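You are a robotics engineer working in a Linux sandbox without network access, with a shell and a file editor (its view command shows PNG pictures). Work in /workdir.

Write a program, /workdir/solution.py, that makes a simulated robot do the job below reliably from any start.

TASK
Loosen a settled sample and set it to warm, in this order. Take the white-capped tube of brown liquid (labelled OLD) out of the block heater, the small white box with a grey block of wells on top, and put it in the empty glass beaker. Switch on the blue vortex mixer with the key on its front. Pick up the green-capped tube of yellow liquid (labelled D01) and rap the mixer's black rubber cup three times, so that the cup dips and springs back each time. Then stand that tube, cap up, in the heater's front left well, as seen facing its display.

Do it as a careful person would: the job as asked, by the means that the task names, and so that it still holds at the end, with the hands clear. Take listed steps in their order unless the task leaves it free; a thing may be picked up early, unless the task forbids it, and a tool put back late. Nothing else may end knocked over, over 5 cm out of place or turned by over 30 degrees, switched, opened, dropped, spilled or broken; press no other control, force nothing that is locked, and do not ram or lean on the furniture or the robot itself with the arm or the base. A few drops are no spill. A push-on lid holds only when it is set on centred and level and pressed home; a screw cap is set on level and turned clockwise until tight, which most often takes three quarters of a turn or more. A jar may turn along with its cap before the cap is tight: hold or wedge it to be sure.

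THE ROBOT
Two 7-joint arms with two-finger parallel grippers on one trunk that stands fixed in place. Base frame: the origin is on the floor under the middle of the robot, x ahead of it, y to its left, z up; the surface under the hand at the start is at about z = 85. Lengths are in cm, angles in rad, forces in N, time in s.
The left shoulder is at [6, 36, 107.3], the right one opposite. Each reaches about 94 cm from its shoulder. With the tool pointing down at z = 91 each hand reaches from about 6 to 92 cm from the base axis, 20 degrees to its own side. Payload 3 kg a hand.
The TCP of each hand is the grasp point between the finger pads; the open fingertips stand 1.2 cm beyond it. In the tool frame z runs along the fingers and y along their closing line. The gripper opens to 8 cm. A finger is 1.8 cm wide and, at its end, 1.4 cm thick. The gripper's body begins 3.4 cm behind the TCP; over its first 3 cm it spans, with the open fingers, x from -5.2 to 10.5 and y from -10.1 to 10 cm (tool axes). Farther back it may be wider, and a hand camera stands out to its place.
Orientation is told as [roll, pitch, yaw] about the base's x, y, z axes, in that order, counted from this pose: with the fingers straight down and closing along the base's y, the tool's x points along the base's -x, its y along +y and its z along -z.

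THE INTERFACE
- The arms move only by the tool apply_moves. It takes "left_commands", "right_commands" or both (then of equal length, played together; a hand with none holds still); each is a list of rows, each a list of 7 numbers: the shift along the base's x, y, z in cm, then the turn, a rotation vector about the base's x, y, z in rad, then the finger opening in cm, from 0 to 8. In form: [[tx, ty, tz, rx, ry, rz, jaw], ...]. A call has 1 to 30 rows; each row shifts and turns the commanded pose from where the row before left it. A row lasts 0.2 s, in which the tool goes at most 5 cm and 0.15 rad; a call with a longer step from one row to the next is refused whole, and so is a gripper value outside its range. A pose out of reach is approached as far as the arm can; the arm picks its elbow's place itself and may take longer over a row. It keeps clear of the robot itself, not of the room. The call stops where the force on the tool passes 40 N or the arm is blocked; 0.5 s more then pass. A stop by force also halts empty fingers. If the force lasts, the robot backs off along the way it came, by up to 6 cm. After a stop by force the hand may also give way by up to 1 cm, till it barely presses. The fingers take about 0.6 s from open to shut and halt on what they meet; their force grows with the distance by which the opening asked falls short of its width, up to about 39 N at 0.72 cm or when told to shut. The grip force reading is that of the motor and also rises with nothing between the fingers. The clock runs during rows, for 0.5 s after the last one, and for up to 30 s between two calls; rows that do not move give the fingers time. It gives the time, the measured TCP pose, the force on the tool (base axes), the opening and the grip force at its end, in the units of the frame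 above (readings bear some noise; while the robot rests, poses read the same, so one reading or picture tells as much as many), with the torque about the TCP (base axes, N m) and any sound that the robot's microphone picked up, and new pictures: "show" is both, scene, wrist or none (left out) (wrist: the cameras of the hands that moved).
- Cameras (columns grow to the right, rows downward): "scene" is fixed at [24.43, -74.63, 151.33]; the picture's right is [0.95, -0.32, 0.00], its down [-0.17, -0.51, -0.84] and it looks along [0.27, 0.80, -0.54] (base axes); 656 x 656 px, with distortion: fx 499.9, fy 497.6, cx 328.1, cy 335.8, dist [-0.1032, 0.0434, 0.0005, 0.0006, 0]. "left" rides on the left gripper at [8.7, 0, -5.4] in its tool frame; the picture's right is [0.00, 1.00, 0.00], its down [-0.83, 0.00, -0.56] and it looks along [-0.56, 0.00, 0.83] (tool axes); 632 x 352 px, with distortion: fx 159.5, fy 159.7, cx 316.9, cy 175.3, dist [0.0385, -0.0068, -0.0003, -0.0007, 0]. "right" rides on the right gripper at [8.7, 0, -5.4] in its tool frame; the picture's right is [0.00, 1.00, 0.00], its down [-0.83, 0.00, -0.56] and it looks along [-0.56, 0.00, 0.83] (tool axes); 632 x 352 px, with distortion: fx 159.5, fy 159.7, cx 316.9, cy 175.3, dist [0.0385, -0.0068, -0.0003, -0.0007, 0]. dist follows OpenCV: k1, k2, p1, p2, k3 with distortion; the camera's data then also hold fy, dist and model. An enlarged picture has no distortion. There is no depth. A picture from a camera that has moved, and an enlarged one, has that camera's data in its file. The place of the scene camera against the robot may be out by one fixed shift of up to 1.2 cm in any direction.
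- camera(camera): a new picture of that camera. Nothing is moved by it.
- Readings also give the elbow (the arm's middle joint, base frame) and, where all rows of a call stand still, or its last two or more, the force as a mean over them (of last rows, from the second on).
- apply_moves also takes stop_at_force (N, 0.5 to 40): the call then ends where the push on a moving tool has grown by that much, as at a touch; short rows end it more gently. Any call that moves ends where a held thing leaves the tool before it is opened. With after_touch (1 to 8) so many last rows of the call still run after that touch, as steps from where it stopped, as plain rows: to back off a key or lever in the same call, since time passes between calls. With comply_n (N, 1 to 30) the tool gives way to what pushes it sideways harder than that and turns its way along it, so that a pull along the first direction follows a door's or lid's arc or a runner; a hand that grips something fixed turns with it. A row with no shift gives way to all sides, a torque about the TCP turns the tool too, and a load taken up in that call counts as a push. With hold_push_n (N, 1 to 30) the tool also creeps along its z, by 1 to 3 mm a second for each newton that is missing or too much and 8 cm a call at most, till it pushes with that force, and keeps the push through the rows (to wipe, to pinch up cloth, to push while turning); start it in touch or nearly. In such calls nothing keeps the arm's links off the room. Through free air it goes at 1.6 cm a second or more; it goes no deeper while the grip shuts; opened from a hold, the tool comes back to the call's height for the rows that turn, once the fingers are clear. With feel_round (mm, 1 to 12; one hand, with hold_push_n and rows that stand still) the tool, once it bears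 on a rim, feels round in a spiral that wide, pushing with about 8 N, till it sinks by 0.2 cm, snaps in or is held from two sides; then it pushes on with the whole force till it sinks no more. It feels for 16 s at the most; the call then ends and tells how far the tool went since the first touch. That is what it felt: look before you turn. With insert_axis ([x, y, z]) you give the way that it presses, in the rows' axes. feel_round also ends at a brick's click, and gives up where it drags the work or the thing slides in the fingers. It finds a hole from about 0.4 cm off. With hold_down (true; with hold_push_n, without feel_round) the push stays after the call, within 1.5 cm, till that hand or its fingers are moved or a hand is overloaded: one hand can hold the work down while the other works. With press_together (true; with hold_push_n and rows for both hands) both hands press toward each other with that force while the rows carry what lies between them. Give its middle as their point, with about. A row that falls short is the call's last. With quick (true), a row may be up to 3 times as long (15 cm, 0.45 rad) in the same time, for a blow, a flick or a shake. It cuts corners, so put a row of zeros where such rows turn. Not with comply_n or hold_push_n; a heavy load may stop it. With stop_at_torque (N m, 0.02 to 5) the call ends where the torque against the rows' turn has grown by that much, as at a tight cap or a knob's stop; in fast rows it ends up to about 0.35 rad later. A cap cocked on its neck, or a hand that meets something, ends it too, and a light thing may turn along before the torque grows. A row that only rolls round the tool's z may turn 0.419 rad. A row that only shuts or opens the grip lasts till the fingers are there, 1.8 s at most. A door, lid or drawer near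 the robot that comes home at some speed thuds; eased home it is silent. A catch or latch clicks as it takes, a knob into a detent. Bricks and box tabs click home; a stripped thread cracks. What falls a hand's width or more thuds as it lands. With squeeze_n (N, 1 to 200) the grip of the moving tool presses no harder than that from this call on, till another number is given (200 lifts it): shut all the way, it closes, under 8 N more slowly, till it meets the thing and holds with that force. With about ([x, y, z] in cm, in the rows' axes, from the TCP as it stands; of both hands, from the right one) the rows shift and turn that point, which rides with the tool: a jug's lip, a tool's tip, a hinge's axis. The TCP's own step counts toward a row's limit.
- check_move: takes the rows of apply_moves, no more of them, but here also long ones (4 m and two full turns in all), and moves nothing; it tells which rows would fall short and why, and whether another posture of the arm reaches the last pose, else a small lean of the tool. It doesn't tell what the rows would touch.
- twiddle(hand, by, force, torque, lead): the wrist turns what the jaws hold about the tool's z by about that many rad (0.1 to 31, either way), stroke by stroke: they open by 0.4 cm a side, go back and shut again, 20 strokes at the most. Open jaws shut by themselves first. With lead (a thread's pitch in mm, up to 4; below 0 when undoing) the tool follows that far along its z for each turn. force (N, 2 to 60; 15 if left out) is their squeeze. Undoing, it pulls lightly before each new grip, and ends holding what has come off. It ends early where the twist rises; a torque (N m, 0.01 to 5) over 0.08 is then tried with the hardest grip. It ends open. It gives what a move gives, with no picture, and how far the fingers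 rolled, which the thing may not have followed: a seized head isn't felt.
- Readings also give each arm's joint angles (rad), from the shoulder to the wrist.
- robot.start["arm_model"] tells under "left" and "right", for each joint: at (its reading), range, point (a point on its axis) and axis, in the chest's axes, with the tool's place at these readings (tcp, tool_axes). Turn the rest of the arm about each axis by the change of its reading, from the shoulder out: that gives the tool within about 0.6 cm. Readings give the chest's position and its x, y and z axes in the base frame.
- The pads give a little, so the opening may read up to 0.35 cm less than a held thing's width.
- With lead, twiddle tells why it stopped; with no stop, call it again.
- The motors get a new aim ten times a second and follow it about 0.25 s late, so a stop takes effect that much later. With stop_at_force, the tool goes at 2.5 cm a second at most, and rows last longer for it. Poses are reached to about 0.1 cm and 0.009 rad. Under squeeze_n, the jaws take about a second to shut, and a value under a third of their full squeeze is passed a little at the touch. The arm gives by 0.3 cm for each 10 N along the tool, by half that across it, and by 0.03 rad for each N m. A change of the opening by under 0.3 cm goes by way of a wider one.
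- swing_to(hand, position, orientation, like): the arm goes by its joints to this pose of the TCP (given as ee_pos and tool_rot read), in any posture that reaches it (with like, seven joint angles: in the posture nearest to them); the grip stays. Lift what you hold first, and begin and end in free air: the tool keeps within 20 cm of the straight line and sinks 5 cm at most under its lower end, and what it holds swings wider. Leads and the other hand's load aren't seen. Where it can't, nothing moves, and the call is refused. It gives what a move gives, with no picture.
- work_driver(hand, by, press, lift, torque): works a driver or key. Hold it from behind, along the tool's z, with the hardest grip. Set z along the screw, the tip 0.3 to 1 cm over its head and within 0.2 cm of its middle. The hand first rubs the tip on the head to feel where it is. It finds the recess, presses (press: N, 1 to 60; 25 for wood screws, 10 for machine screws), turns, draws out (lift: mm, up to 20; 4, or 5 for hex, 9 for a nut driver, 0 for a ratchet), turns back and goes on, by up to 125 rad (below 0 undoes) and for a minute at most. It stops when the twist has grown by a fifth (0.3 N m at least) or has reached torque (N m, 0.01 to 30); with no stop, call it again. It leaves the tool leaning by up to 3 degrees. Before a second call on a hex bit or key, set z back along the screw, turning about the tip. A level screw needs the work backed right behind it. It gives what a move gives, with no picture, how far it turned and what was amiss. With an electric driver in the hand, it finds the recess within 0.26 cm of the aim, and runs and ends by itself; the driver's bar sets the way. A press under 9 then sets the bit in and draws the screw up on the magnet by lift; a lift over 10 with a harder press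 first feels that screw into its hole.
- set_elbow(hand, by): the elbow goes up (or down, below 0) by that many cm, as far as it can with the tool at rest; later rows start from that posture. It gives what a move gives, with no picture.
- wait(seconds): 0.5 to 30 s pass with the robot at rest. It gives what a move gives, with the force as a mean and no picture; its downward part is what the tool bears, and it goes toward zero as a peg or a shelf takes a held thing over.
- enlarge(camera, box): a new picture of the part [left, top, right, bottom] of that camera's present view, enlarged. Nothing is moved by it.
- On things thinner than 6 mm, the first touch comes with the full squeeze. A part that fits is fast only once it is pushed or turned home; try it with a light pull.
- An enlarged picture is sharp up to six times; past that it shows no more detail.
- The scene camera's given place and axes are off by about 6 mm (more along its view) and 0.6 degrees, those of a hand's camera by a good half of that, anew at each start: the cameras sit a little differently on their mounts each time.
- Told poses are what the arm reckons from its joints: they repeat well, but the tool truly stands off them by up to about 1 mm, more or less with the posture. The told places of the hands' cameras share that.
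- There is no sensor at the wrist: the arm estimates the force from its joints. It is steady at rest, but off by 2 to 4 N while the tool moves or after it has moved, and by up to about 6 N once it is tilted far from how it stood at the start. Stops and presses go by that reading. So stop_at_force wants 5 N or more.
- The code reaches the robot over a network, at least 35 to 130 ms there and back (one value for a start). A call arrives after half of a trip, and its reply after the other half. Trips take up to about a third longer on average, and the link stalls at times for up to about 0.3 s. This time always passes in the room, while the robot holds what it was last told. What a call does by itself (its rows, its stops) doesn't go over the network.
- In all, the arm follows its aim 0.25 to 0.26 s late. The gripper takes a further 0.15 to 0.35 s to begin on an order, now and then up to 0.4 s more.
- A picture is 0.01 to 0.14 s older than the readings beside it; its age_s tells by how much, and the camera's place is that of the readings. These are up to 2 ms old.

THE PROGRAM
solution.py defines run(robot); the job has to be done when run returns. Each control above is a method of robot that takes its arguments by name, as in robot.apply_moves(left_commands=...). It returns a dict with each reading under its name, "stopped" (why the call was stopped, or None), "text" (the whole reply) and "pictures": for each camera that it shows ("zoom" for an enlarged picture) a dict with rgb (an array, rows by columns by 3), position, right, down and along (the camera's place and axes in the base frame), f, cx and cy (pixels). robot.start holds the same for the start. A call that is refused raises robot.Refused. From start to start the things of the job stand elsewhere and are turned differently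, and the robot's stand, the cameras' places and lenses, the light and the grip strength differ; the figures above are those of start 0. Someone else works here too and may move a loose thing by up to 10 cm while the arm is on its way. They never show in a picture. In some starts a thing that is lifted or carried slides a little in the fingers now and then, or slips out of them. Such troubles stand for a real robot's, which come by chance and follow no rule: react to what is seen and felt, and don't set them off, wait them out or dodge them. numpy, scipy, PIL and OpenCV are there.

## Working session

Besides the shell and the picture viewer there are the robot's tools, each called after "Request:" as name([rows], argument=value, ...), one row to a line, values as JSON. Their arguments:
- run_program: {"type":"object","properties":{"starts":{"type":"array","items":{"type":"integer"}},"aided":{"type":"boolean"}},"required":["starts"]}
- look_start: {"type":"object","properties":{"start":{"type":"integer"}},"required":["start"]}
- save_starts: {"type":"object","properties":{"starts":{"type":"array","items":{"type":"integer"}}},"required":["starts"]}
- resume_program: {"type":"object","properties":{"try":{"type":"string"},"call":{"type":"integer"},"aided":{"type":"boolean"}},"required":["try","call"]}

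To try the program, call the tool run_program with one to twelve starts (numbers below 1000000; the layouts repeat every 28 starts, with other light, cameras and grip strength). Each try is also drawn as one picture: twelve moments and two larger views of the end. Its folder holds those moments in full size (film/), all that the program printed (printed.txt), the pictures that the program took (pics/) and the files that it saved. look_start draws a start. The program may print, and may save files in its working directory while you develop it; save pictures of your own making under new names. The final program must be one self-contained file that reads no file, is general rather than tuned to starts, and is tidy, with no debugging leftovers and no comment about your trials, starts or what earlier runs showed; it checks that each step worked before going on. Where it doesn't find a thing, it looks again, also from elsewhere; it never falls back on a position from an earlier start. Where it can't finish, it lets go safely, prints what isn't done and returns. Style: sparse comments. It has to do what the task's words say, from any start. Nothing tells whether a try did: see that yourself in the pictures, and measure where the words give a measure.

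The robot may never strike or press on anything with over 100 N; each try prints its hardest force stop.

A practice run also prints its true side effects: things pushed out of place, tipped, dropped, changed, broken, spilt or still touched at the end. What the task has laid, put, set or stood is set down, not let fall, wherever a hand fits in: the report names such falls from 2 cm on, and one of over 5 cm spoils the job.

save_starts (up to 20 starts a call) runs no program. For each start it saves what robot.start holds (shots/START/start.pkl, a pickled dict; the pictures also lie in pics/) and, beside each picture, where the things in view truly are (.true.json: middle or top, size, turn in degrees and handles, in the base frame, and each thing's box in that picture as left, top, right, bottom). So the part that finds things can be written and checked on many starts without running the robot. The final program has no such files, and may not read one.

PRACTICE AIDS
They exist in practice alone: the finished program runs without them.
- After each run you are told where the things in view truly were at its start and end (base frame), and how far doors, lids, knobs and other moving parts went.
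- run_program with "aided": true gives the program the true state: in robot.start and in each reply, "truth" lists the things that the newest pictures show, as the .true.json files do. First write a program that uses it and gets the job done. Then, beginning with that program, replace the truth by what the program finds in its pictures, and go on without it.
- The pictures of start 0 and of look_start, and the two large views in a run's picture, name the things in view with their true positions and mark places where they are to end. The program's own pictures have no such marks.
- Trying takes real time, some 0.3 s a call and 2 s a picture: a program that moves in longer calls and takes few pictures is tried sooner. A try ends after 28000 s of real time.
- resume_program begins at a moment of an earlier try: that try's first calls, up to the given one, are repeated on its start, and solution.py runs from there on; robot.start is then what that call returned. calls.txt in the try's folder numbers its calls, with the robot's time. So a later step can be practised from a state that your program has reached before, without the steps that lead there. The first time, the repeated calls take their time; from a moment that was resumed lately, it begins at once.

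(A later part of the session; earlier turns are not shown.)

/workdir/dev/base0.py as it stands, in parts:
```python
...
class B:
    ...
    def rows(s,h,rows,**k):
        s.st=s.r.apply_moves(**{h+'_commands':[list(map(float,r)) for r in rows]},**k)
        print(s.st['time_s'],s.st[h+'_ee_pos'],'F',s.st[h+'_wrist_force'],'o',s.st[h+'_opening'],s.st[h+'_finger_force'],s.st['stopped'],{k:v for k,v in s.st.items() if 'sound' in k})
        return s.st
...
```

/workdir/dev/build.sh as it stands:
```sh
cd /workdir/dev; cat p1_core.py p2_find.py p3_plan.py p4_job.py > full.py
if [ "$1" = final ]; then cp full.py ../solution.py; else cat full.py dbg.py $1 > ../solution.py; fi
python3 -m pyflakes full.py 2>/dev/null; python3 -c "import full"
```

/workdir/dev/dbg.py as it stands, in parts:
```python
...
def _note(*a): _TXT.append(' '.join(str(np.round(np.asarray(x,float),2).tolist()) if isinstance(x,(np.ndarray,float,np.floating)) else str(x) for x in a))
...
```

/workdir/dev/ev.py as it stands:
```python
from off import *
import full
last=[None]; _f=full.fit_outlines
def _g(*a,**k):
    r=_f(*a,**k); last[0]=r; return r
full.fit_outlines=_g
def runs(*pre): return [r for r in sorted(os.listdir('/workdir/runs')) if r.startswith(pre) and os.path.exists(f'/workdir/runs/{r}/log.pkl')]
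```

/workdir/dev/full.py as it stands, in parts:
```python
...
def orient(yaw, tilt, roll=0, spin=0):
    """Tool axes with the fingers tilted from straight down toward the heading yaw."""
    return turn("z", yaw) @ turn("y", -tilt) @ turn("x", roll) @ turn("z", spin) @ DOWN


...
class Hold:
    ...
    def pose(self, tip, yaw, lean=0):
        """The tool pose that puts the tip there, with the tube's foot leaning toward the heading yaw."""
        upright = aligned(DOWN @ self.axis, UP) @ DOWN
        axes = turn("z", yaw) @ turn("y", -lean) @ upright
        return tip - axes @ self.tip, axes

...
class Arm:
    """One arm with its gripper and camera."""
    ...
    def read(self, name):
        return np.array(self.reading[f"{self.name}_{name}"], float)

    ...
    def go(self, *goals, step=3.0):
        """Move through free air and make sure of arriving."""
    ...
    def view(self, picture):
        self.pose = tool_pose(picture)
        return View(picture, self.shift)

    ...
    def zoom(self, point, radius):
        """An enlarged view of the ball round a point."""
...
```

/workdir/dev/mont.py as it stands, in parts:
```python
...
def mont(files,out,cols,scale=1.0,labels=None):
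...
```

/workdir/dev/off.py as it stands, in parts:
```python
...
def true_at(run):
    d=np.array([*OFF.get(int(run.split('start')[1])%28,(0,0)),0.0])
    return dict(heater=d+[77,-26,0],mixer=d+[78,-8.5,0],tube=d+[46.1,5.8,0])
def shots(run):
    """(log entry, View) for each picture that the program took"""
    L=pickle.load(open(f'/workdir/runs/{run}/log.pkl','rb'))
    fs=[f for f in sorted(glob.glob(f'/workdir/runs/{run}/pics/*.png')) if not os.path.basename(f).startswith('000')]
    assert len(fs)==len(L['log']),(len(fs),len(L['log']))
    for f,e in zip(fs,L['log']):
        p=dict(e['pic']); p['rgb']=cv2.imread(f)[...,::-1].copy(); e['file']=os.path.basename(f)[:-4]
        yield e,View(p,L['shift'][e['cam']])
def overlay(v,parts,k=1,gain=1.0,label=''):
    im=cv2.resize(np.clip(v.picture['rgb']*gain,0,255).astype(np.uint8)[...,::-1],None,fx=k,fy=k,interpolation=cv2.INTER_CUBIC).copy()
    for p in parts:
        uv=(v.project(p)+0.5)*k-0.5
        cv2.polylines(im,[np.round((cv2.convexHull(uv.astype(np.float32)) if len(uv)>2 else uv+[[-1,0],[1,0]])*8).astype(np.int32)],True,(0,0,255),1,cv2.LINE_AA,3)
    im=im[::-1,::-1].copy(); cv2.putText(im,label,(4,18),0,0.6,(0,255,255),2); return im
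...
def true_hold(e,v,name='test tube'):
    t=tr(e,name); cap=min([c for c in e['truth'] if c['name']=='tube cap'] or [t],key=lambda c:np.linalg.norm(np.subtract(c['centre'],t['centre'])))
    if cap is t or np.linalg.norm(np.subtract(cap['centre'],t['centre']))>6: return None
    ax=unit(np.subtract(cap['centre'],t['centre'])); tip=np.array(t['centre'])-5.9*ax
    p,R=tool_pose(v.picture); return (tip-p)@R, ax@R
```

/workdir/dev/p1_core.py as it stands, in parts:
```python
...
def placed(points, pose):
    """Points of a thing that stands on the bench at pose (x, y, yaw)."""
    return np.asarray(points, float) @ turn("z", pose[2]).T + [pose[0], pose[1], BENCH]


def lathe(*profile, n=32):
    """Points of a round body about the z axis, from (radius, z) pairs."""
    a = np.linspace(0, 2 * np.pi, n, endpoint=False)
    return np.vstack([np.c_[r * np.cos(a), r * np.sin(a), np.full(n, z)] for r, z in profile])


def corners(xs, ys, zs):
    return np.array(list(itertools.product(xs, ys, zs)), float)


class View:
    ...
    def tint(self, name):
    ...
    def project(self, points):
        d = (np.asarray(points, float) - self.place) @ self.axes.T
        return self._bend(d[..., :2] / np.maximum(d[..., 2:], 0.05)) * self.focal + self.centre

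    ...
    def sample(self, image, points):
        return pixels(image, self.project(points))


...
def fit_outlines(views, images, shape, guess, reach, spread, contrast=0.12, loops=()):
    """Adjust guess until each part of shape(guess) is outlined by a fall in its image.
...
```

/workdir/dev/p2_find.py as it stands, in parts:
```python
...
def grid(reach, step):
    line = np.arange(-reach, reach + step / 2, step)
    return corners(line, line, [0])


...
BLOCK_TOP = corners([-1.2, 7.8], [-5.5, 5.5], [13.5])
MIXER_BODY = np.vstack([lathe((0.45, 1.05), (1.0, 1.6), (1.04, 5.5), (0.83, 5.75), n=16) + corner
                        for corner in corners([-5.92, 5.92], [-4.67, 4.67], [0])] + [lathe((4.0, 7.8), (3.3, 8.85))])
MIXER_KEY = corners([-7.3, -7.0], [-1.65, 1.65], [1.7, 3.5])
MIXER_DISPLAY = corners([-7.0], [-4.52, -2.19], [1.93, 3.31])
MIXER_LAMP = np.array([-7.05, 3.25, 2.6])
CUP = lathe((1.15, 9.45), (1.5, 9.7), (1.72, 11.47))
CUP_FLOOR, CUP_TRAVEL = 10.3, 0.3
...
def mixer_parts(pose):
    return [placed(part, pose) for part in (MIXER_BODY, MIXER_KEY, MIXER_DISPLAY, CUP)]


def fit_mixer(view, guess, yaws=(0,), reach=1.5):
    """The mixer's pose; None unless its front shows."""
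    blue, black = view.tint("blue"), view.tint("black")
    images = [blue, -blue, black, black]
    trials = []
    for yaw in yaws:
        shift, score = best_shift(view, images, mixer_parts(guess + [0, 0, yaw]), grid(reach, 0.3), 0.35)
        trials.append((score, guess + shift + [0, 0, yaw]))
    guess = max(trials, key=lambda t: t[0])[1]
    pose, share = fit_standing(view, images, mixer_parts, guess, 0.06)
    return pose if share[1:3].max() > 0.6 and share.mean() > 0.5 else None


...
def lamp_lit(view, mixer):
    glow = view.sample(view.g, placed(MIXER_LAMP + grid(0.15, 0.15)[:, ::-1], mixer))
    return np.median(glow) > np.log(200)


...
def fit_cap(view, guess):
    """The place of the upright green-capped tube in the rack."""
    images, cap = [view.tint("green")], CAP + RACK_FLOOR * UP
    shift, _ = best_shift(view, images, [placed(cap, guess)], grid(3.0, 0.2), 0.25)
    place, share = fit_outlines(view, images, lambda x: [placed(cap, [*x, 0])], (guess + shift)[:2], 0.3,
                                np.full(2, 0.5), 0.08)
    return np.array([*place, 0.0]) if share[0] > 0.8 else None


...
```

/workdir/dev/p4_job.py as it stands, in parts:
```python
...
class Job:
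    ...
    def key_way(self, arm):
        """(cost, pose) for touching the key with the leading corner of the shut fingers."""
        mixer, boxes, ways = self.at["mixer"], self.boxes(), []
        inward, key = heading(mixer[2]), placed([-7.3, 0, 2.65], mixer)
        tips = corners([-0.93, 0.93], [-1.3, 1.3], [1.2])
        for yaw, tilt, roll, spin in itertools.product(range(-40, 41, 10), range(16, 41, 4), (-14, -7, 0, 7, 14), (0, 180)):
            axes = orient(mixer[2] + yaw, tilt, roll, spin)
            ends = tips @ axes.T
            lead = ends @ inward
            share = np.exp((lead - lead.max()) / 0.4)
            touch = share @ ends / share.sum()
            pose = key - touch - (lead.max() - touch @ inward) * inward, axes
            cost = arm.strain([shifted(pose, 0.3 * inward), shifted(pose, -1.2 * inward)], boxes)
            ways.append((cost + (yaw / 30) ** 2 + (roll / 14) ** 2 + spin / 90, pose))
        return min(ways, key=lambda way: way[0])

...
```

```bash
cd /workdir/dev; cat > v5.py <<'E'
from ev import *
ims=[]
for r in runs('014'):
    S=[(e,v) for e,v in shots(r) if 'see_mixer' in e['who'][:2]]; T=true_at(r)['mixer']
    for k,(e,v) in enumerate(S[:4]):
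        f=fit_mixer(v,T,(-4,0,4)); x,s=last[0]
        P=placed(MIXER_LAMP+grid(0.15,0.15)[:,::-1],x[:3]); print(r,k,f is not None,x-[*T,0],s,np.exp(np.median(v.sample(v.g,P)))-12,v.picture['rgb'].max())
        if k<2 and r[9:] in('505','101','24','404'): ims.append(overlay(v,mixer_parts(x[:3])+[P],0.9,1,r[9:]))
mont(ims,'m.png',3)
E
python3 v5.py
```

```text
014_start101 0 True [-0.23 -0.05  0.32  0.16] [0.65 0.88 0.67 0.5 ] 22.50946 247
014_start101 1 False [-1.07  0.12 -0.23  0.36] [0.33 0.   0.54 0.44] 20.935757 255
014_start101 2 True [-0.24 -0.05  0.21  0.15] [0.67 0.94 0.65 0.67] 246.0104 255
014_start202 0 True [-0.31 -0.01 -0.28  0.15] [0.58 0.88 1.   0.6 ] 24.643589 232
014_start202 1 False [-1.12 -0.08 -2.22  0.33] [0.25 0.   0.52 0.4 ] 30.13892 246
014_start24 0 True [-0.25 -0.19 -0.47  0.21] [0.56 0.9  1.   0.6 ] 28.628456 245
014_start24 1 True [-0.26 -0.19 -0.39  0.21] [0.54 0.92 0.67 0.77] 234.68095 252
014_start24 2 True [-0.15 -0.16 -0.43  0.05] [0.67 0.9  0.52 0.56] 240.98735 248
014_start30 0 True [-0.27 -0.05 -0.3   0.15] [0.65 0.94 1.   0.73] 24.641266 253
014_start30 1 False [-1.08 -0.12 -2.74  0.35] [0.25 0.   0.54 0.42] 28.48698 247
014_start30 2 True [-0.16 -0.03 -0.06  0.09] [0.73 0.96 0.56 0.56] 246.07404 253
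014_start303 0 True [-0.28  0.02 -0.01  0.13] [0.56 0.96 1.   0.65] 24.872498 255
014_start303 1 True [-0.25  0.05  0.25  0.16] [0.5  0.92 0.67 0.79] 252.39865 255
014_start303 2 True [-0.19  0.04 -0.07  0.1 ] [0.5  0.96 0.58 0.56] 254.38275 255
014_start404 0 True [-0.34 -0.12 -0.31  0.3 ] [0.56 0.85 0.94 0.77] 29.128517 255
014_start404 1 True [-0.25 -0.07  0.09  0.34] [0.56 0.92 0.62 0.71] 98.36195 255
014_start404 2 True [-0.16 -0.09 -0.1   0.15] [0.71 0.92 0.5  0.44] 247.03888 255
014_start505 0 True [-0.3  -0.27 -0.64  0.26] [0.62 0.94 1.   0.77] 25.167496 252
014_start505 1 True [-0.3  -0.23 -0.53  0.27] [0.54 0.83 0.75 0.67] 199.68095 255
014_start505 2 True [-0.3  -0.2  -0.41  0.25] [0.69 0.77 1.   0.56] 25.364868 254
014_start505 3 True [-0.3  -0.21 -0.35  0.28] [0.62 0.81 0.65 0.79] 164.79236 255
014_start606 0 True [-0.28 -0.1  -0.19  0.27] [0.69 0.83 1.   0.62] 33.638477 255
014_start606 1 False [-0.96 -0.19 -2.23  0.37] [0.29 0.   0.52 0.44] 41.07177 255
014_start7 0 True [-0.23 -0.1  -0.09  0.2 ] [0.69 0.81 1.   0.56] 25.042534 238
014_start7 1 False [-0.99 -0.24 -2.33  0.4 ] [0.25 0.   0.5  0.44] 33.23528 255
014_start7 2 True [-0.06 -0.14 -0.15  0.14] [0.73 0.9  0.62 0.46] 252.9721 255
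014_start707 0 True [-0.28 -0.02  0.37  0.18] [0.65 0.9  1.   0.65] 24.232094 255
014_start707 1 True [-0.23 -0.03  0.47  0.2 ] [0.58 0.92 0.71 0.79] 246.08191 255
```

View /workdir/dev/m.png

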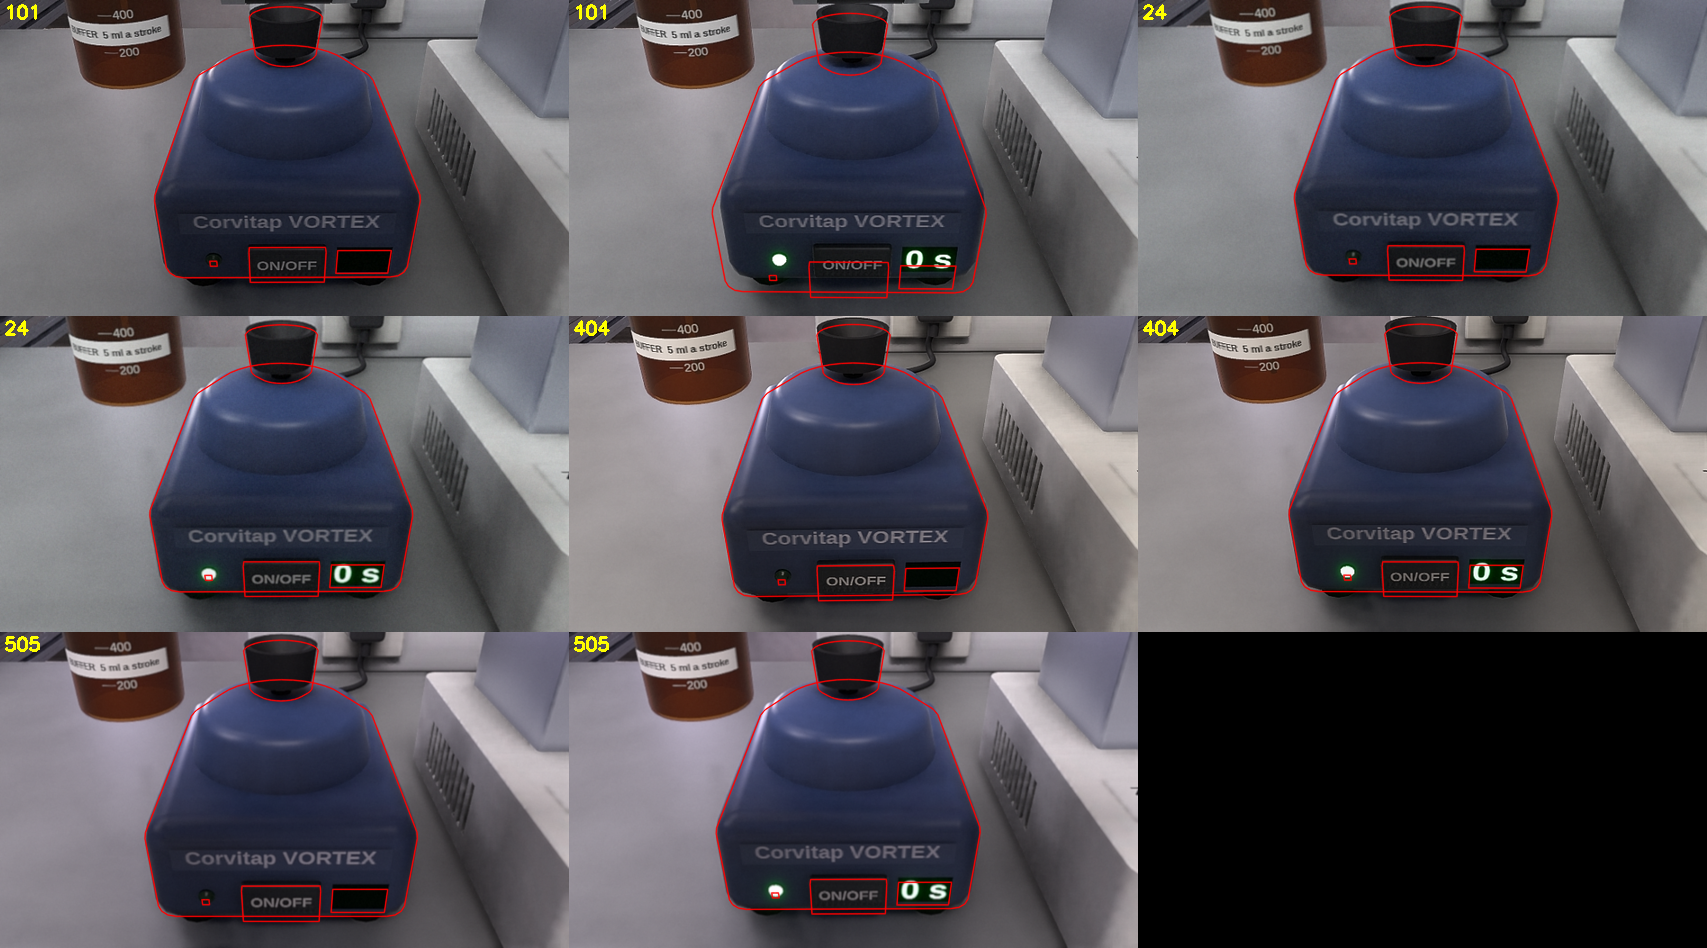

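```bash
cd /workdir/dev; cat > v6.py <<'E'
from ev import *
V=[]
for r in runs('013','014'):
    S=list(shots(r)); T=true_at(r)['mixer']
    V+=[(v,T) for e,v in S if 'see_mixer' in e['who'][:2]][1:2]
    c=[(v,T) for e,v in S if e['who'][:3]==['zoom','spot','survey'] and np.linalg.norm(v.project(placed((0,0,5.5),T))-v.size/2)<45]
    V+=c[:1]
V=V[:24]; print(len(V))
names='cx cy r0 z0 r1 z1 r2 z2 r3 z3 d1 dz1 d2 dz2 d3 dz3 kx ky kz0 kz1 py0 py1 pz0 pz1'.split()
p0=np.array([5.92,4.67,.45,1.05,1.0,1.6,1.04,5.5,.83,5.75,4.0,7.8,3.3,8.85,2.0,9.0,-7.3,1.65,1.7,3.5,-4.52,-2.19,1.93,3.31])
def model(p):
    body=np.vstack([lathe(*p[2:10].reshape(4,2),n=16)+c for c in corners([-p[0],p[0]],[-p[1],p[1]],[0])]+[lathe(*p[10:16].reshape(3,2))])
    return [body,corners([p[16],-7.0],[-p[17],p[17]],p[18:20]),corners([-7.0],p[20:22],p[22:24]),CUP]
n=len(p0)
def shape(x):
    M=model(x[:n]); return [placed(m,T)+x[n+3*i:n+3*i+3] for i,(v,T) in enumerate(V) for m in M]
views=[v for v,T in V for _ in range(4)]; images=[im for v,T in V for im in (v.tint('blue'),-v.tint('blue'),-v.tint('blue'),v.tint('black'))]
x,s=fit_outlines(views,images,shape,np.r_[p0,np.zeros(3*len(V))],0.5,np.r_[np.full(n,0.3),np.full(3*len(V),0.1)],0.06)
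print(dict(zip(names,np.round(x[:n],2).tolist()))); print(x[n:].reshape(-1,3).mean(0),x[n:].reshape(-1,3).std(0)); print(s.reshape(-1,4).mean(0))
P=shape(x); mont([overlay(V[i][0],P[4*i:4*i+4],1.2,1.5) for i in (0,1,2,3)],'m.png',2)
for i,(v,T) in enumerate(V[:14]):
    G=corners([-7.05],np.arange(2.2,4.3,.05),np.arange(1.6,3.7,.05)); g=v.sample(v.g,placed(G,T)+x[n+3*i:n+3*i+3])
    if (g>np.log(200)).any(): print(G[g>np.log(200)].mean(0),(g>np.log(200)).sum()*.0025)
E
time python3 v6.py
```

```text
24
{'cx': 5.84, 'cy': 4.53, 'r0': 0.96, 'z0': 1.19, 'r1': 1.24, 'z1': 1.55, 'r2': 1.16, 'z2': 5.42, 'r3': 1.25, 'z3': 4.83, 'd1': 4.0, 'dz1': 7.8, 'd2': 3.59, 'dz2': 8.54, 'd3': 2.0, 'dz3': 9.0, 'kx': -7.23, 'ky': 1.71, 'kz0': 1.45, 'kz1': 3.28, 'py0': -4.55, 'py1': -2.24, 'pz0': 1.73, 'pz1': 3.07}
[0.09 0.19 0.06] [0.19 0.28 0.17]
[0.6  0.88 0.84 0.76]
[-7.05  3.27  2.48] 0.3
[-7.05  3.27  2.45] 0.3175
[-7.05  3.26  2.46] 0.29
[-7.05  3.26  2.43] 0.3125
[-7.05  3.24  2.41] 0.3175
[-7.05  3.25  2.43] 0.3025
[-7.05  3.23  2.39] 0.2925
real	0m59.320s
user	1m6.636s
sys	0m0.552s
```

View /workdir/dev/m.png

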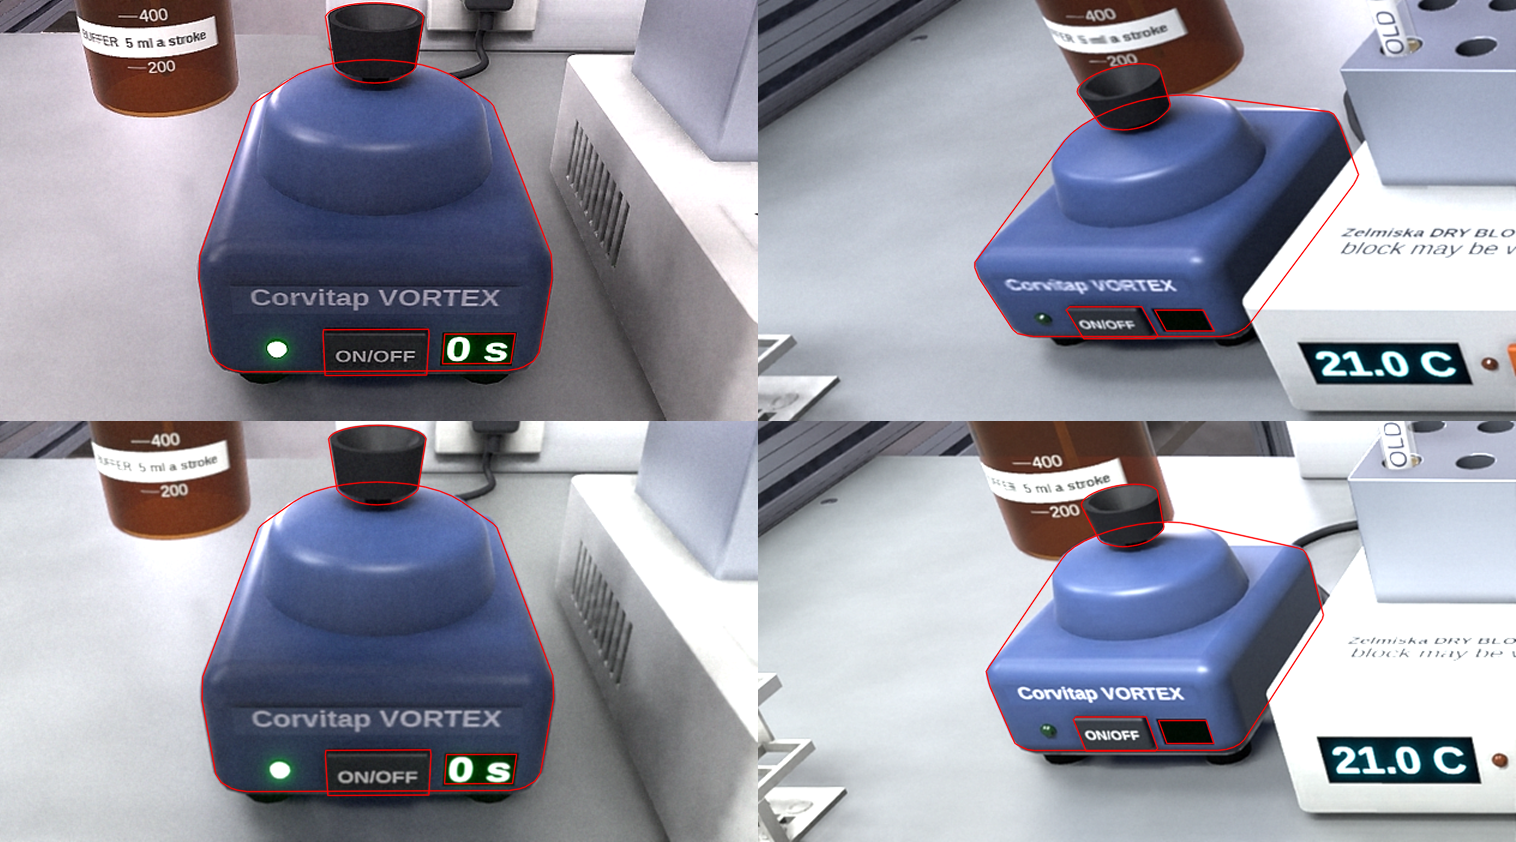

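```bash
cd /workdir/dev; python3 - <<'E'
def sub(f,a,b):
    s=open(f).read(); assert a in s,(f,a); open(f,'w').write(s.replace(a,b))
sub('p2_find.py','''MIXER_BODY = np.vstack([lathe((0.45, 1.05), (1.0, 1.6), (1.04, 5.5), (0.83, 5.75), n=16) + corner
                        for corner in corners([-5.92, 5.92], [-4.67, 4.67], [0])] + [lathe((4.0, 7.8), (3.3, 8.85))])
MIXER_KEY = corners([-7.3, -7.0], [-1.65, 1.65], [1.7, 3.5])
MIXER_DISPLAY = corners([-7.0], [-4.52, -2.19], [1.93, 3.31])
MIXER_LAMP = np.array([-7.05, 3.25, 2.6])
''','''MIXER_BODY = np.vstack([lathe((0.96, 1.2), (1.24, 1.55), (1.25, 4.85), (1.16, 5.45), n=16) + corner
                        for corner in corners([-5.84, 5.84], [-4.53, 4.53], [0])] + [lathe((4.0, 7.8), (3.6, 8.55))])
MIXER_KEY = corners([-7.25, -7.0], [-1.7, 1.7], [1.5, 3.3])
MIXER_DISPLAY = corners([-7.0], [-4.55, -2.24], [1.75, 3.1])
MIXER_LAMP = np.array([-7.05, 3.25, 2.45])
''')
sub('p2_find.py','''    blue, black = view.tint("blue"), view.tint("black")
    images = [blue, -blue, black, black]
''','''    blue = view.tint("blue")
    images = [blue, -blue, -blue, view.tint("black")]
''')
sub('p2_find.py','''    glow = view.sample(view.g, placed(MIXER_LAMP + grid(0.15, 0.15)[:, ::-1], mixer))
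    return np.median(glow) > np.log(200)
''','''    glow = view.sample(view.g, placed(MIXER_LAMP + grid(0.8, 0.1)[:, ::-1], mixer))
    return np.sum(glow > np.log(200)) > 12
''')
E
sh build.sh; cat > v7.py <<'E'
from ev import *
for r in runs('010','012','013'):
    for e,v in [(e,v) for e,v in shots(r) if 'put_in_beaker' in e['who'][:2]][:1]:
        h=true_hold(e,v,'waste tube')
        if h: print(r,'OLD along',round(h[0]@h[1],2),'tilt',round(np.degrees(np.arccos(-h[1][2])),1))
for r in runs('013','014'):
    T=true_at(r); o=[r]
    for e,v in shots(r):
        if 'see_mixer' in e['who'][:2]:
            f=fit_mixer(v,T['mixer']+[.3,-.3,1],(-4,0,4)); x,s=last[0]; g=v.sample(v.g, placed(MIXER_LAMP + grid(0.8, 0.1)[:, ::-1], x[:3]))
            o+=['\n   ',f is not None,x-[*T['mixer'],0],s,(g>np.log(200)).sum()]
        if 'take_sample' in e['who'][:2]:
            fit_cap(v,T['tube']); o+=['cap',last[0][0]-T['tube'][:2],last[0][1]]
    print(*o[:17])
E
python3 v7.py
```

```text
010_start0 OLD along -9.4 tilt 29.4
012_start21 OLD along -9.5 tilt 29.4
012_start4 OLD along -9.4 tilt 30.7
012_start5 OLD along -9.45 tilt 30.1
013_start20 OLD along -9.45 tilt 39.7
013_start24 OLD along -9.45 tilt 50.0
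013_start30 OLD along -9.52 tilt 30.3
013_start31 OLD along -9.51 tilt 29.9
013_start34 OLD along -9.44 tilt 30.2
013_start36 OLD along -9.88 tilt 29.1
013_start42 OLD along -9.48 tilt 30.8
013_start20 
    True [ 0.17 -0.02 -0.47  0.02] [0.77 1.   1.   0.85] 0 
    True [ 0.21 -0.03 -0.5   0.03] [0.71 1.   1.   0.85] 27 cap [ 0.22 -0.03] [0.98]
013_start24 
    True [-0.04 -0.14 -0.39  0.2 ] [0.77 0.98 1.   0.79] 0 
    True [-0.04 -0.16 -0.41  0.18] [0.73 0.98 0.94 0.81] 30 cap [0.05 0.09] [0.98]
013_start30 
    True [-0.06 -0.06 -0.08  0.16] [0.77 1.   1.   0.81] 0 
    True [-0.08 -0.03 -0.25  0.14] [0.71 0.98 0.96 0.79] 28 cap [0.04 0.1 ] [0.98]
013_start31 
    True [-0.06 -0.03  0.1   0.09] [0.79 0.92 1.   0.83] 0 
    True [-0.05  0.03 -0.05  0.09] [0.75 0.92 1.   0.83] 33 
    True [-0.03 -0.02 -0.1  -0.05] [0.75 0.94 0.92 0.73] 29 cap
013_start34 
    True [-0.14  0.16  0.47  0.29] [0.71 0.98 1.   0.62] 0 
    True [-0.14  0.15  0.33  0.21] [0.65 0.98 0.88 0.81] 32 cap [0.26 0.01] [0.75] cap [ 0.22 -0.02] [0.75]
013_start36 
    True [-0.18 -0.    0.03 -0.06] [0.75 0.98 1.   0.58] 0 
    True [-0.17 -0.04 -0.   -0.01] [0.71 1.   0.96 0.48] 30 cap [-0.05  0.06] [0.96]
013_start42 
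    True [-0.06  0.05  0.46  0.12] [0.73 1.   1.   0.83] 0 
    True [-0.04  0.03  0.36  0.14] [0.69 1.   1.   0.77] 27 
    True [-0.03  0.04  0.38  0.08] [0.71 0.92 0.92 0.65] 30 cap
013_start7
014_start101 
    True [-0.05 -0.04  0.31  0.15] [0.77 0.98 1.   0.69] 0 
    True [-0.07  0.02  0.22  0.23] [0.75 1.   0.96 0.69] 27 
    True [-0.09 -0.04  0.15  0.11] [0.79 0.9  0.98 0.83] 31 cap
014_start202 
    True [-0.09  0.01 -0.05  0.11] [0.79 1.   1.   0.81] 0 
    True [-0.16 -0.   -0.04  0.21] [0.67 0.96 0.88 0.79] 29 cap [-0.11  0.13] [0.94]
014_start24 
    True [-0.01 -0.18 -0.26  0.16] [0.75 0.94 1.   0.79] 0 
    True [-0.06 -0.18 -0.41  0.17] [0.73 0.98 0.96 0.81] 29 
    True [-0.03 -0.17 -0.49  0.06] [0.71 0.92 0.85 0.79] 31 cap
014_start30 
    True [-0.07 -0.05 -0.11  0.13] [0.75 1.   1.   0.81] 0 
    True [-0.07 -0.04 -0.21  0.18] [0.71 0.98 0.96 0.79] 30 
    True [-0.03 -0.05 -0.27  0.11] [0.73 0.96 0.85 0.73] 30 cap
014_start303 
    True [-0.07  0.04  0.22  0.1 ] [0.73 1.   1.   0.79] 0 
    True [-0.06  0.06  0.19  0.13] [0.69 1.   0.85 0.79] 33 
    True [-0.04  0.06  0.05  0.07] [0.73 0.98 0.88 0.79] 32 cap
014_start404 
    True [-0.09 -0.09  0.02  0.25] [0.77 0.98 1.   0.85] 0 
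    True [-0.06 -0.07 -0.03  0.32] [0.69 0.96 1.   0.73] 29 
    True [-0.05 -0.09 -0.06  0.19] [0.71 0.96 1.   0.62] 29 cap
014_start505 
    True [-0.09 -0.26 -0.47  0.22] [0.75 0.98 1.   0.79] 0 
    True [-0.11 -0.23 -0.49  0.24] [0.71 1.   0.9  0.79] 28 
    True [-0.07 -0.22 -0.5   0.21] [0.77 0.96 1.   0.79] 0 
   
014_start606 
    True [-0.06 -0.08 -0.01  0.23] [0.75 1.   1.   0.81] 0 
    True [-0.07 -0.11 -0.08  0.26] [0.71 1.   0.96 0.69] 31 cap [0.19 0.16] [0.83] cap [0.17 0.17] [0.83]
014_start7 
    True [-0.03 -0.07  0.11  0.19] [0.73 0.92 1.   0.75] 0 
    True [-0.02 -0.12 -0.12  0.26] [0.67 0.96 0.92 0.65] 30 
    True [ 0.03 -0.15 -0.13  0.19] [0.69 0.92 0.9  0.48] 32 cap
014_start707 
    True [-0.05  0.    0.48  0.13] [0.75 0.94 1.   0.81] 0 
    True [-0.02 -0.01  0.42  0.16] [0.67 0.96 0.96 0.81] 30 cap [0.27 0.35] [0.75] cap [0.27 0.33] [0.75]
```

```bash
cd /workdir/dev; cat > sl.py <<'E'
import sys,glob,re,numpy as np
for d in sorted(glob.glob('/workdir/runs/%s*'%sys.argv[1])):
    o=[d.split('/')[-1]]; L=open(d+'/log.txt').read().split('\n')
    for l in L:
        if 'fit_held_tube -> [' in l:
            a,b=[np.array(eval(x)) for x in re.findall(r'\[.*?\]',l)]; o.append('%.2f/%.0f'%(-a@b/np.linalg.norm(b),np.degrees(np.arctan2(-b[0],-b[2]))))
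    z=[l for l in L if "'lower', 'put_in_beaker'" in l]
    if z: o.append('beaker z '+re.findall(r'\[[-\d., ]*\]',z[-1])[0].split(',')[-1][:-1]+(' stop' if 'stopped' in z[-1] else ''))
    z=[l for l in L if "'lower', 'stand_in_well'" in l]
    if z: o.append('well z '+re.findall(r'\[[-\d., ]*\]',z[-1])[0].split(',')[-1][:-1]+(' stop' if 'stopped' in z[-1] else ''))
    print(*o)
E
python3 sl.py 013; python3 sl.py 014
```

```text
013_start20 9.45/30 9.45/30 beaker z  94.94 well z  102.06
013_start24 9.50/50 9.59/49 9.66/48 9.53/50 9.59/49 9.56/51 9.61/50 9.70/49 beaker z  94.91
013_start30 9.49/35 beaker z  94.96
013_start31 9.41/30 9.38/31 beaker z  94.87 well z  102.01
013_start34 9.47/30 9.34/31 beaker z  94.85 well z  101.96
013_start36 9.50/30 9.49/30 beaker z  95.22 well z  102.07
013_start42 9.50/30 9.46/30 beaker z  94.85 well z  102.06
013_start7
014_start101 9.35/31 9.31/33 beaker z  94.87 well z  101.96
014_start202 9.42/29 9.36/31 beaker z  94.89 well z  101.96
014_start24 9.55/52 9.64/50 beaker z  94.87 well z  102.19
014_start30 9.55/36 9.49/37 beaker z  94.85 well z  102.06
014_start303 9.45/30 9.42/31 beaker z  94.87 well z  102.07
014_start404 9.34/30 9.26/31 beaker z  94.83 well z  101.98
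014_start505 beaker z  94.82
014_start606 9.39/26 9.30/27 beaker z  94.88 well z  101.99
014_start7 9.36/30 9.29/32 beaker z  94.87 well z  102.02
014_start707 9.33/30 9.26/32 beaker z  94.83 well z  101.98
```

```bash
cd /workdir/dev; sed -i 's/return np.array(\[\*place, 0.0\]) if share\[0\] > 0.8 else None/return np.array([*place, 0.0]) if share[0] > 0.6 else None/' p2_find.py
sed -i 's/placed(\[-7.3, 0, 2.65\], mixer)/placed([-7.3, 0, 2.55], mixer)/' p4_job.py
cat > drop.py <<'E'

# ---- practice only: lets the tube go somewhere on its way ----
_play=Arm.play; _S={'n':0,'done':0}
def _dropping(arm,rows,**o):
    rng=np.random.default_rng(int(abs(arm.first['f'])*1e4))
    which=rng.integers(2); leg=rng.choice(['grasp','travel','travel','travel']); nth=rng.integers(2); frac=rng.uniform(0.15,0.95)
    if 'FORCE' in globals(): which,leg=FORCE(which,leg)
    who=[x.function for x in _ins.stack(0)[1:8]]
    if arm.hold and not _S['done'] and (len(_job.done)>0)==bool(which) and leg in who and len(rows)>3:
        _S['n']+=1
        if leg=='grasp' or not which or _S['n']>nth:
            _S['done']=1; k=max(int(frac*len(rows)),1); hold=arm.hold; arm.hold=None
            _play(arm,rows[:k]); arm.jaw=2.6; _play(arm,[np.zeros(6)]); _note('DROP',which,leg,arm.pose[0],arm.reading.get('heard')); print('DROP',['OLD','D01'][which],leg,np.round(arm.pose[0]))
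            arm.jaw=0.0; arm.hold=hold; return _play(arm,[np.zeros(6)])
    return _play(arm,rows,**o)
Arm.play=_dropping
E
cat > drop_look.py <<'E'
_work=Job.work
def _w(s):
    try: _work(s)
    except Dropped:
        arm=[a for a in s.arms if a.jaw==0 and a.pose[0][2]<120][0]; name='test tube' if s.done else 'waste tube'
        arm.jaw=8.0; p=arm.pose[0].copy(); arm.go((np.array([p[0],p[1],121.0]),arm.pose[1])); T=None
        for x,y,t in ((p[0]-4,p[1]+8,-5),(p[0]-4,p[1]-8,-5),(55,-10,0)):
            arm.go((np.array([min(x,72),y,121.0]),orient(0,t))); r=s.robot.camera(camera=arm.name); arm.view(r['pictures'][arm.name])
            T=([q for q in r['truth'] if q['name']==name] or [T])[0]
            if T: arm.zoom(np.array(T['centre']),10)
        print(T)
Job.work=_w
E
sh build.sh "drop.py drop_look.py"
```

```text
(no output)
```

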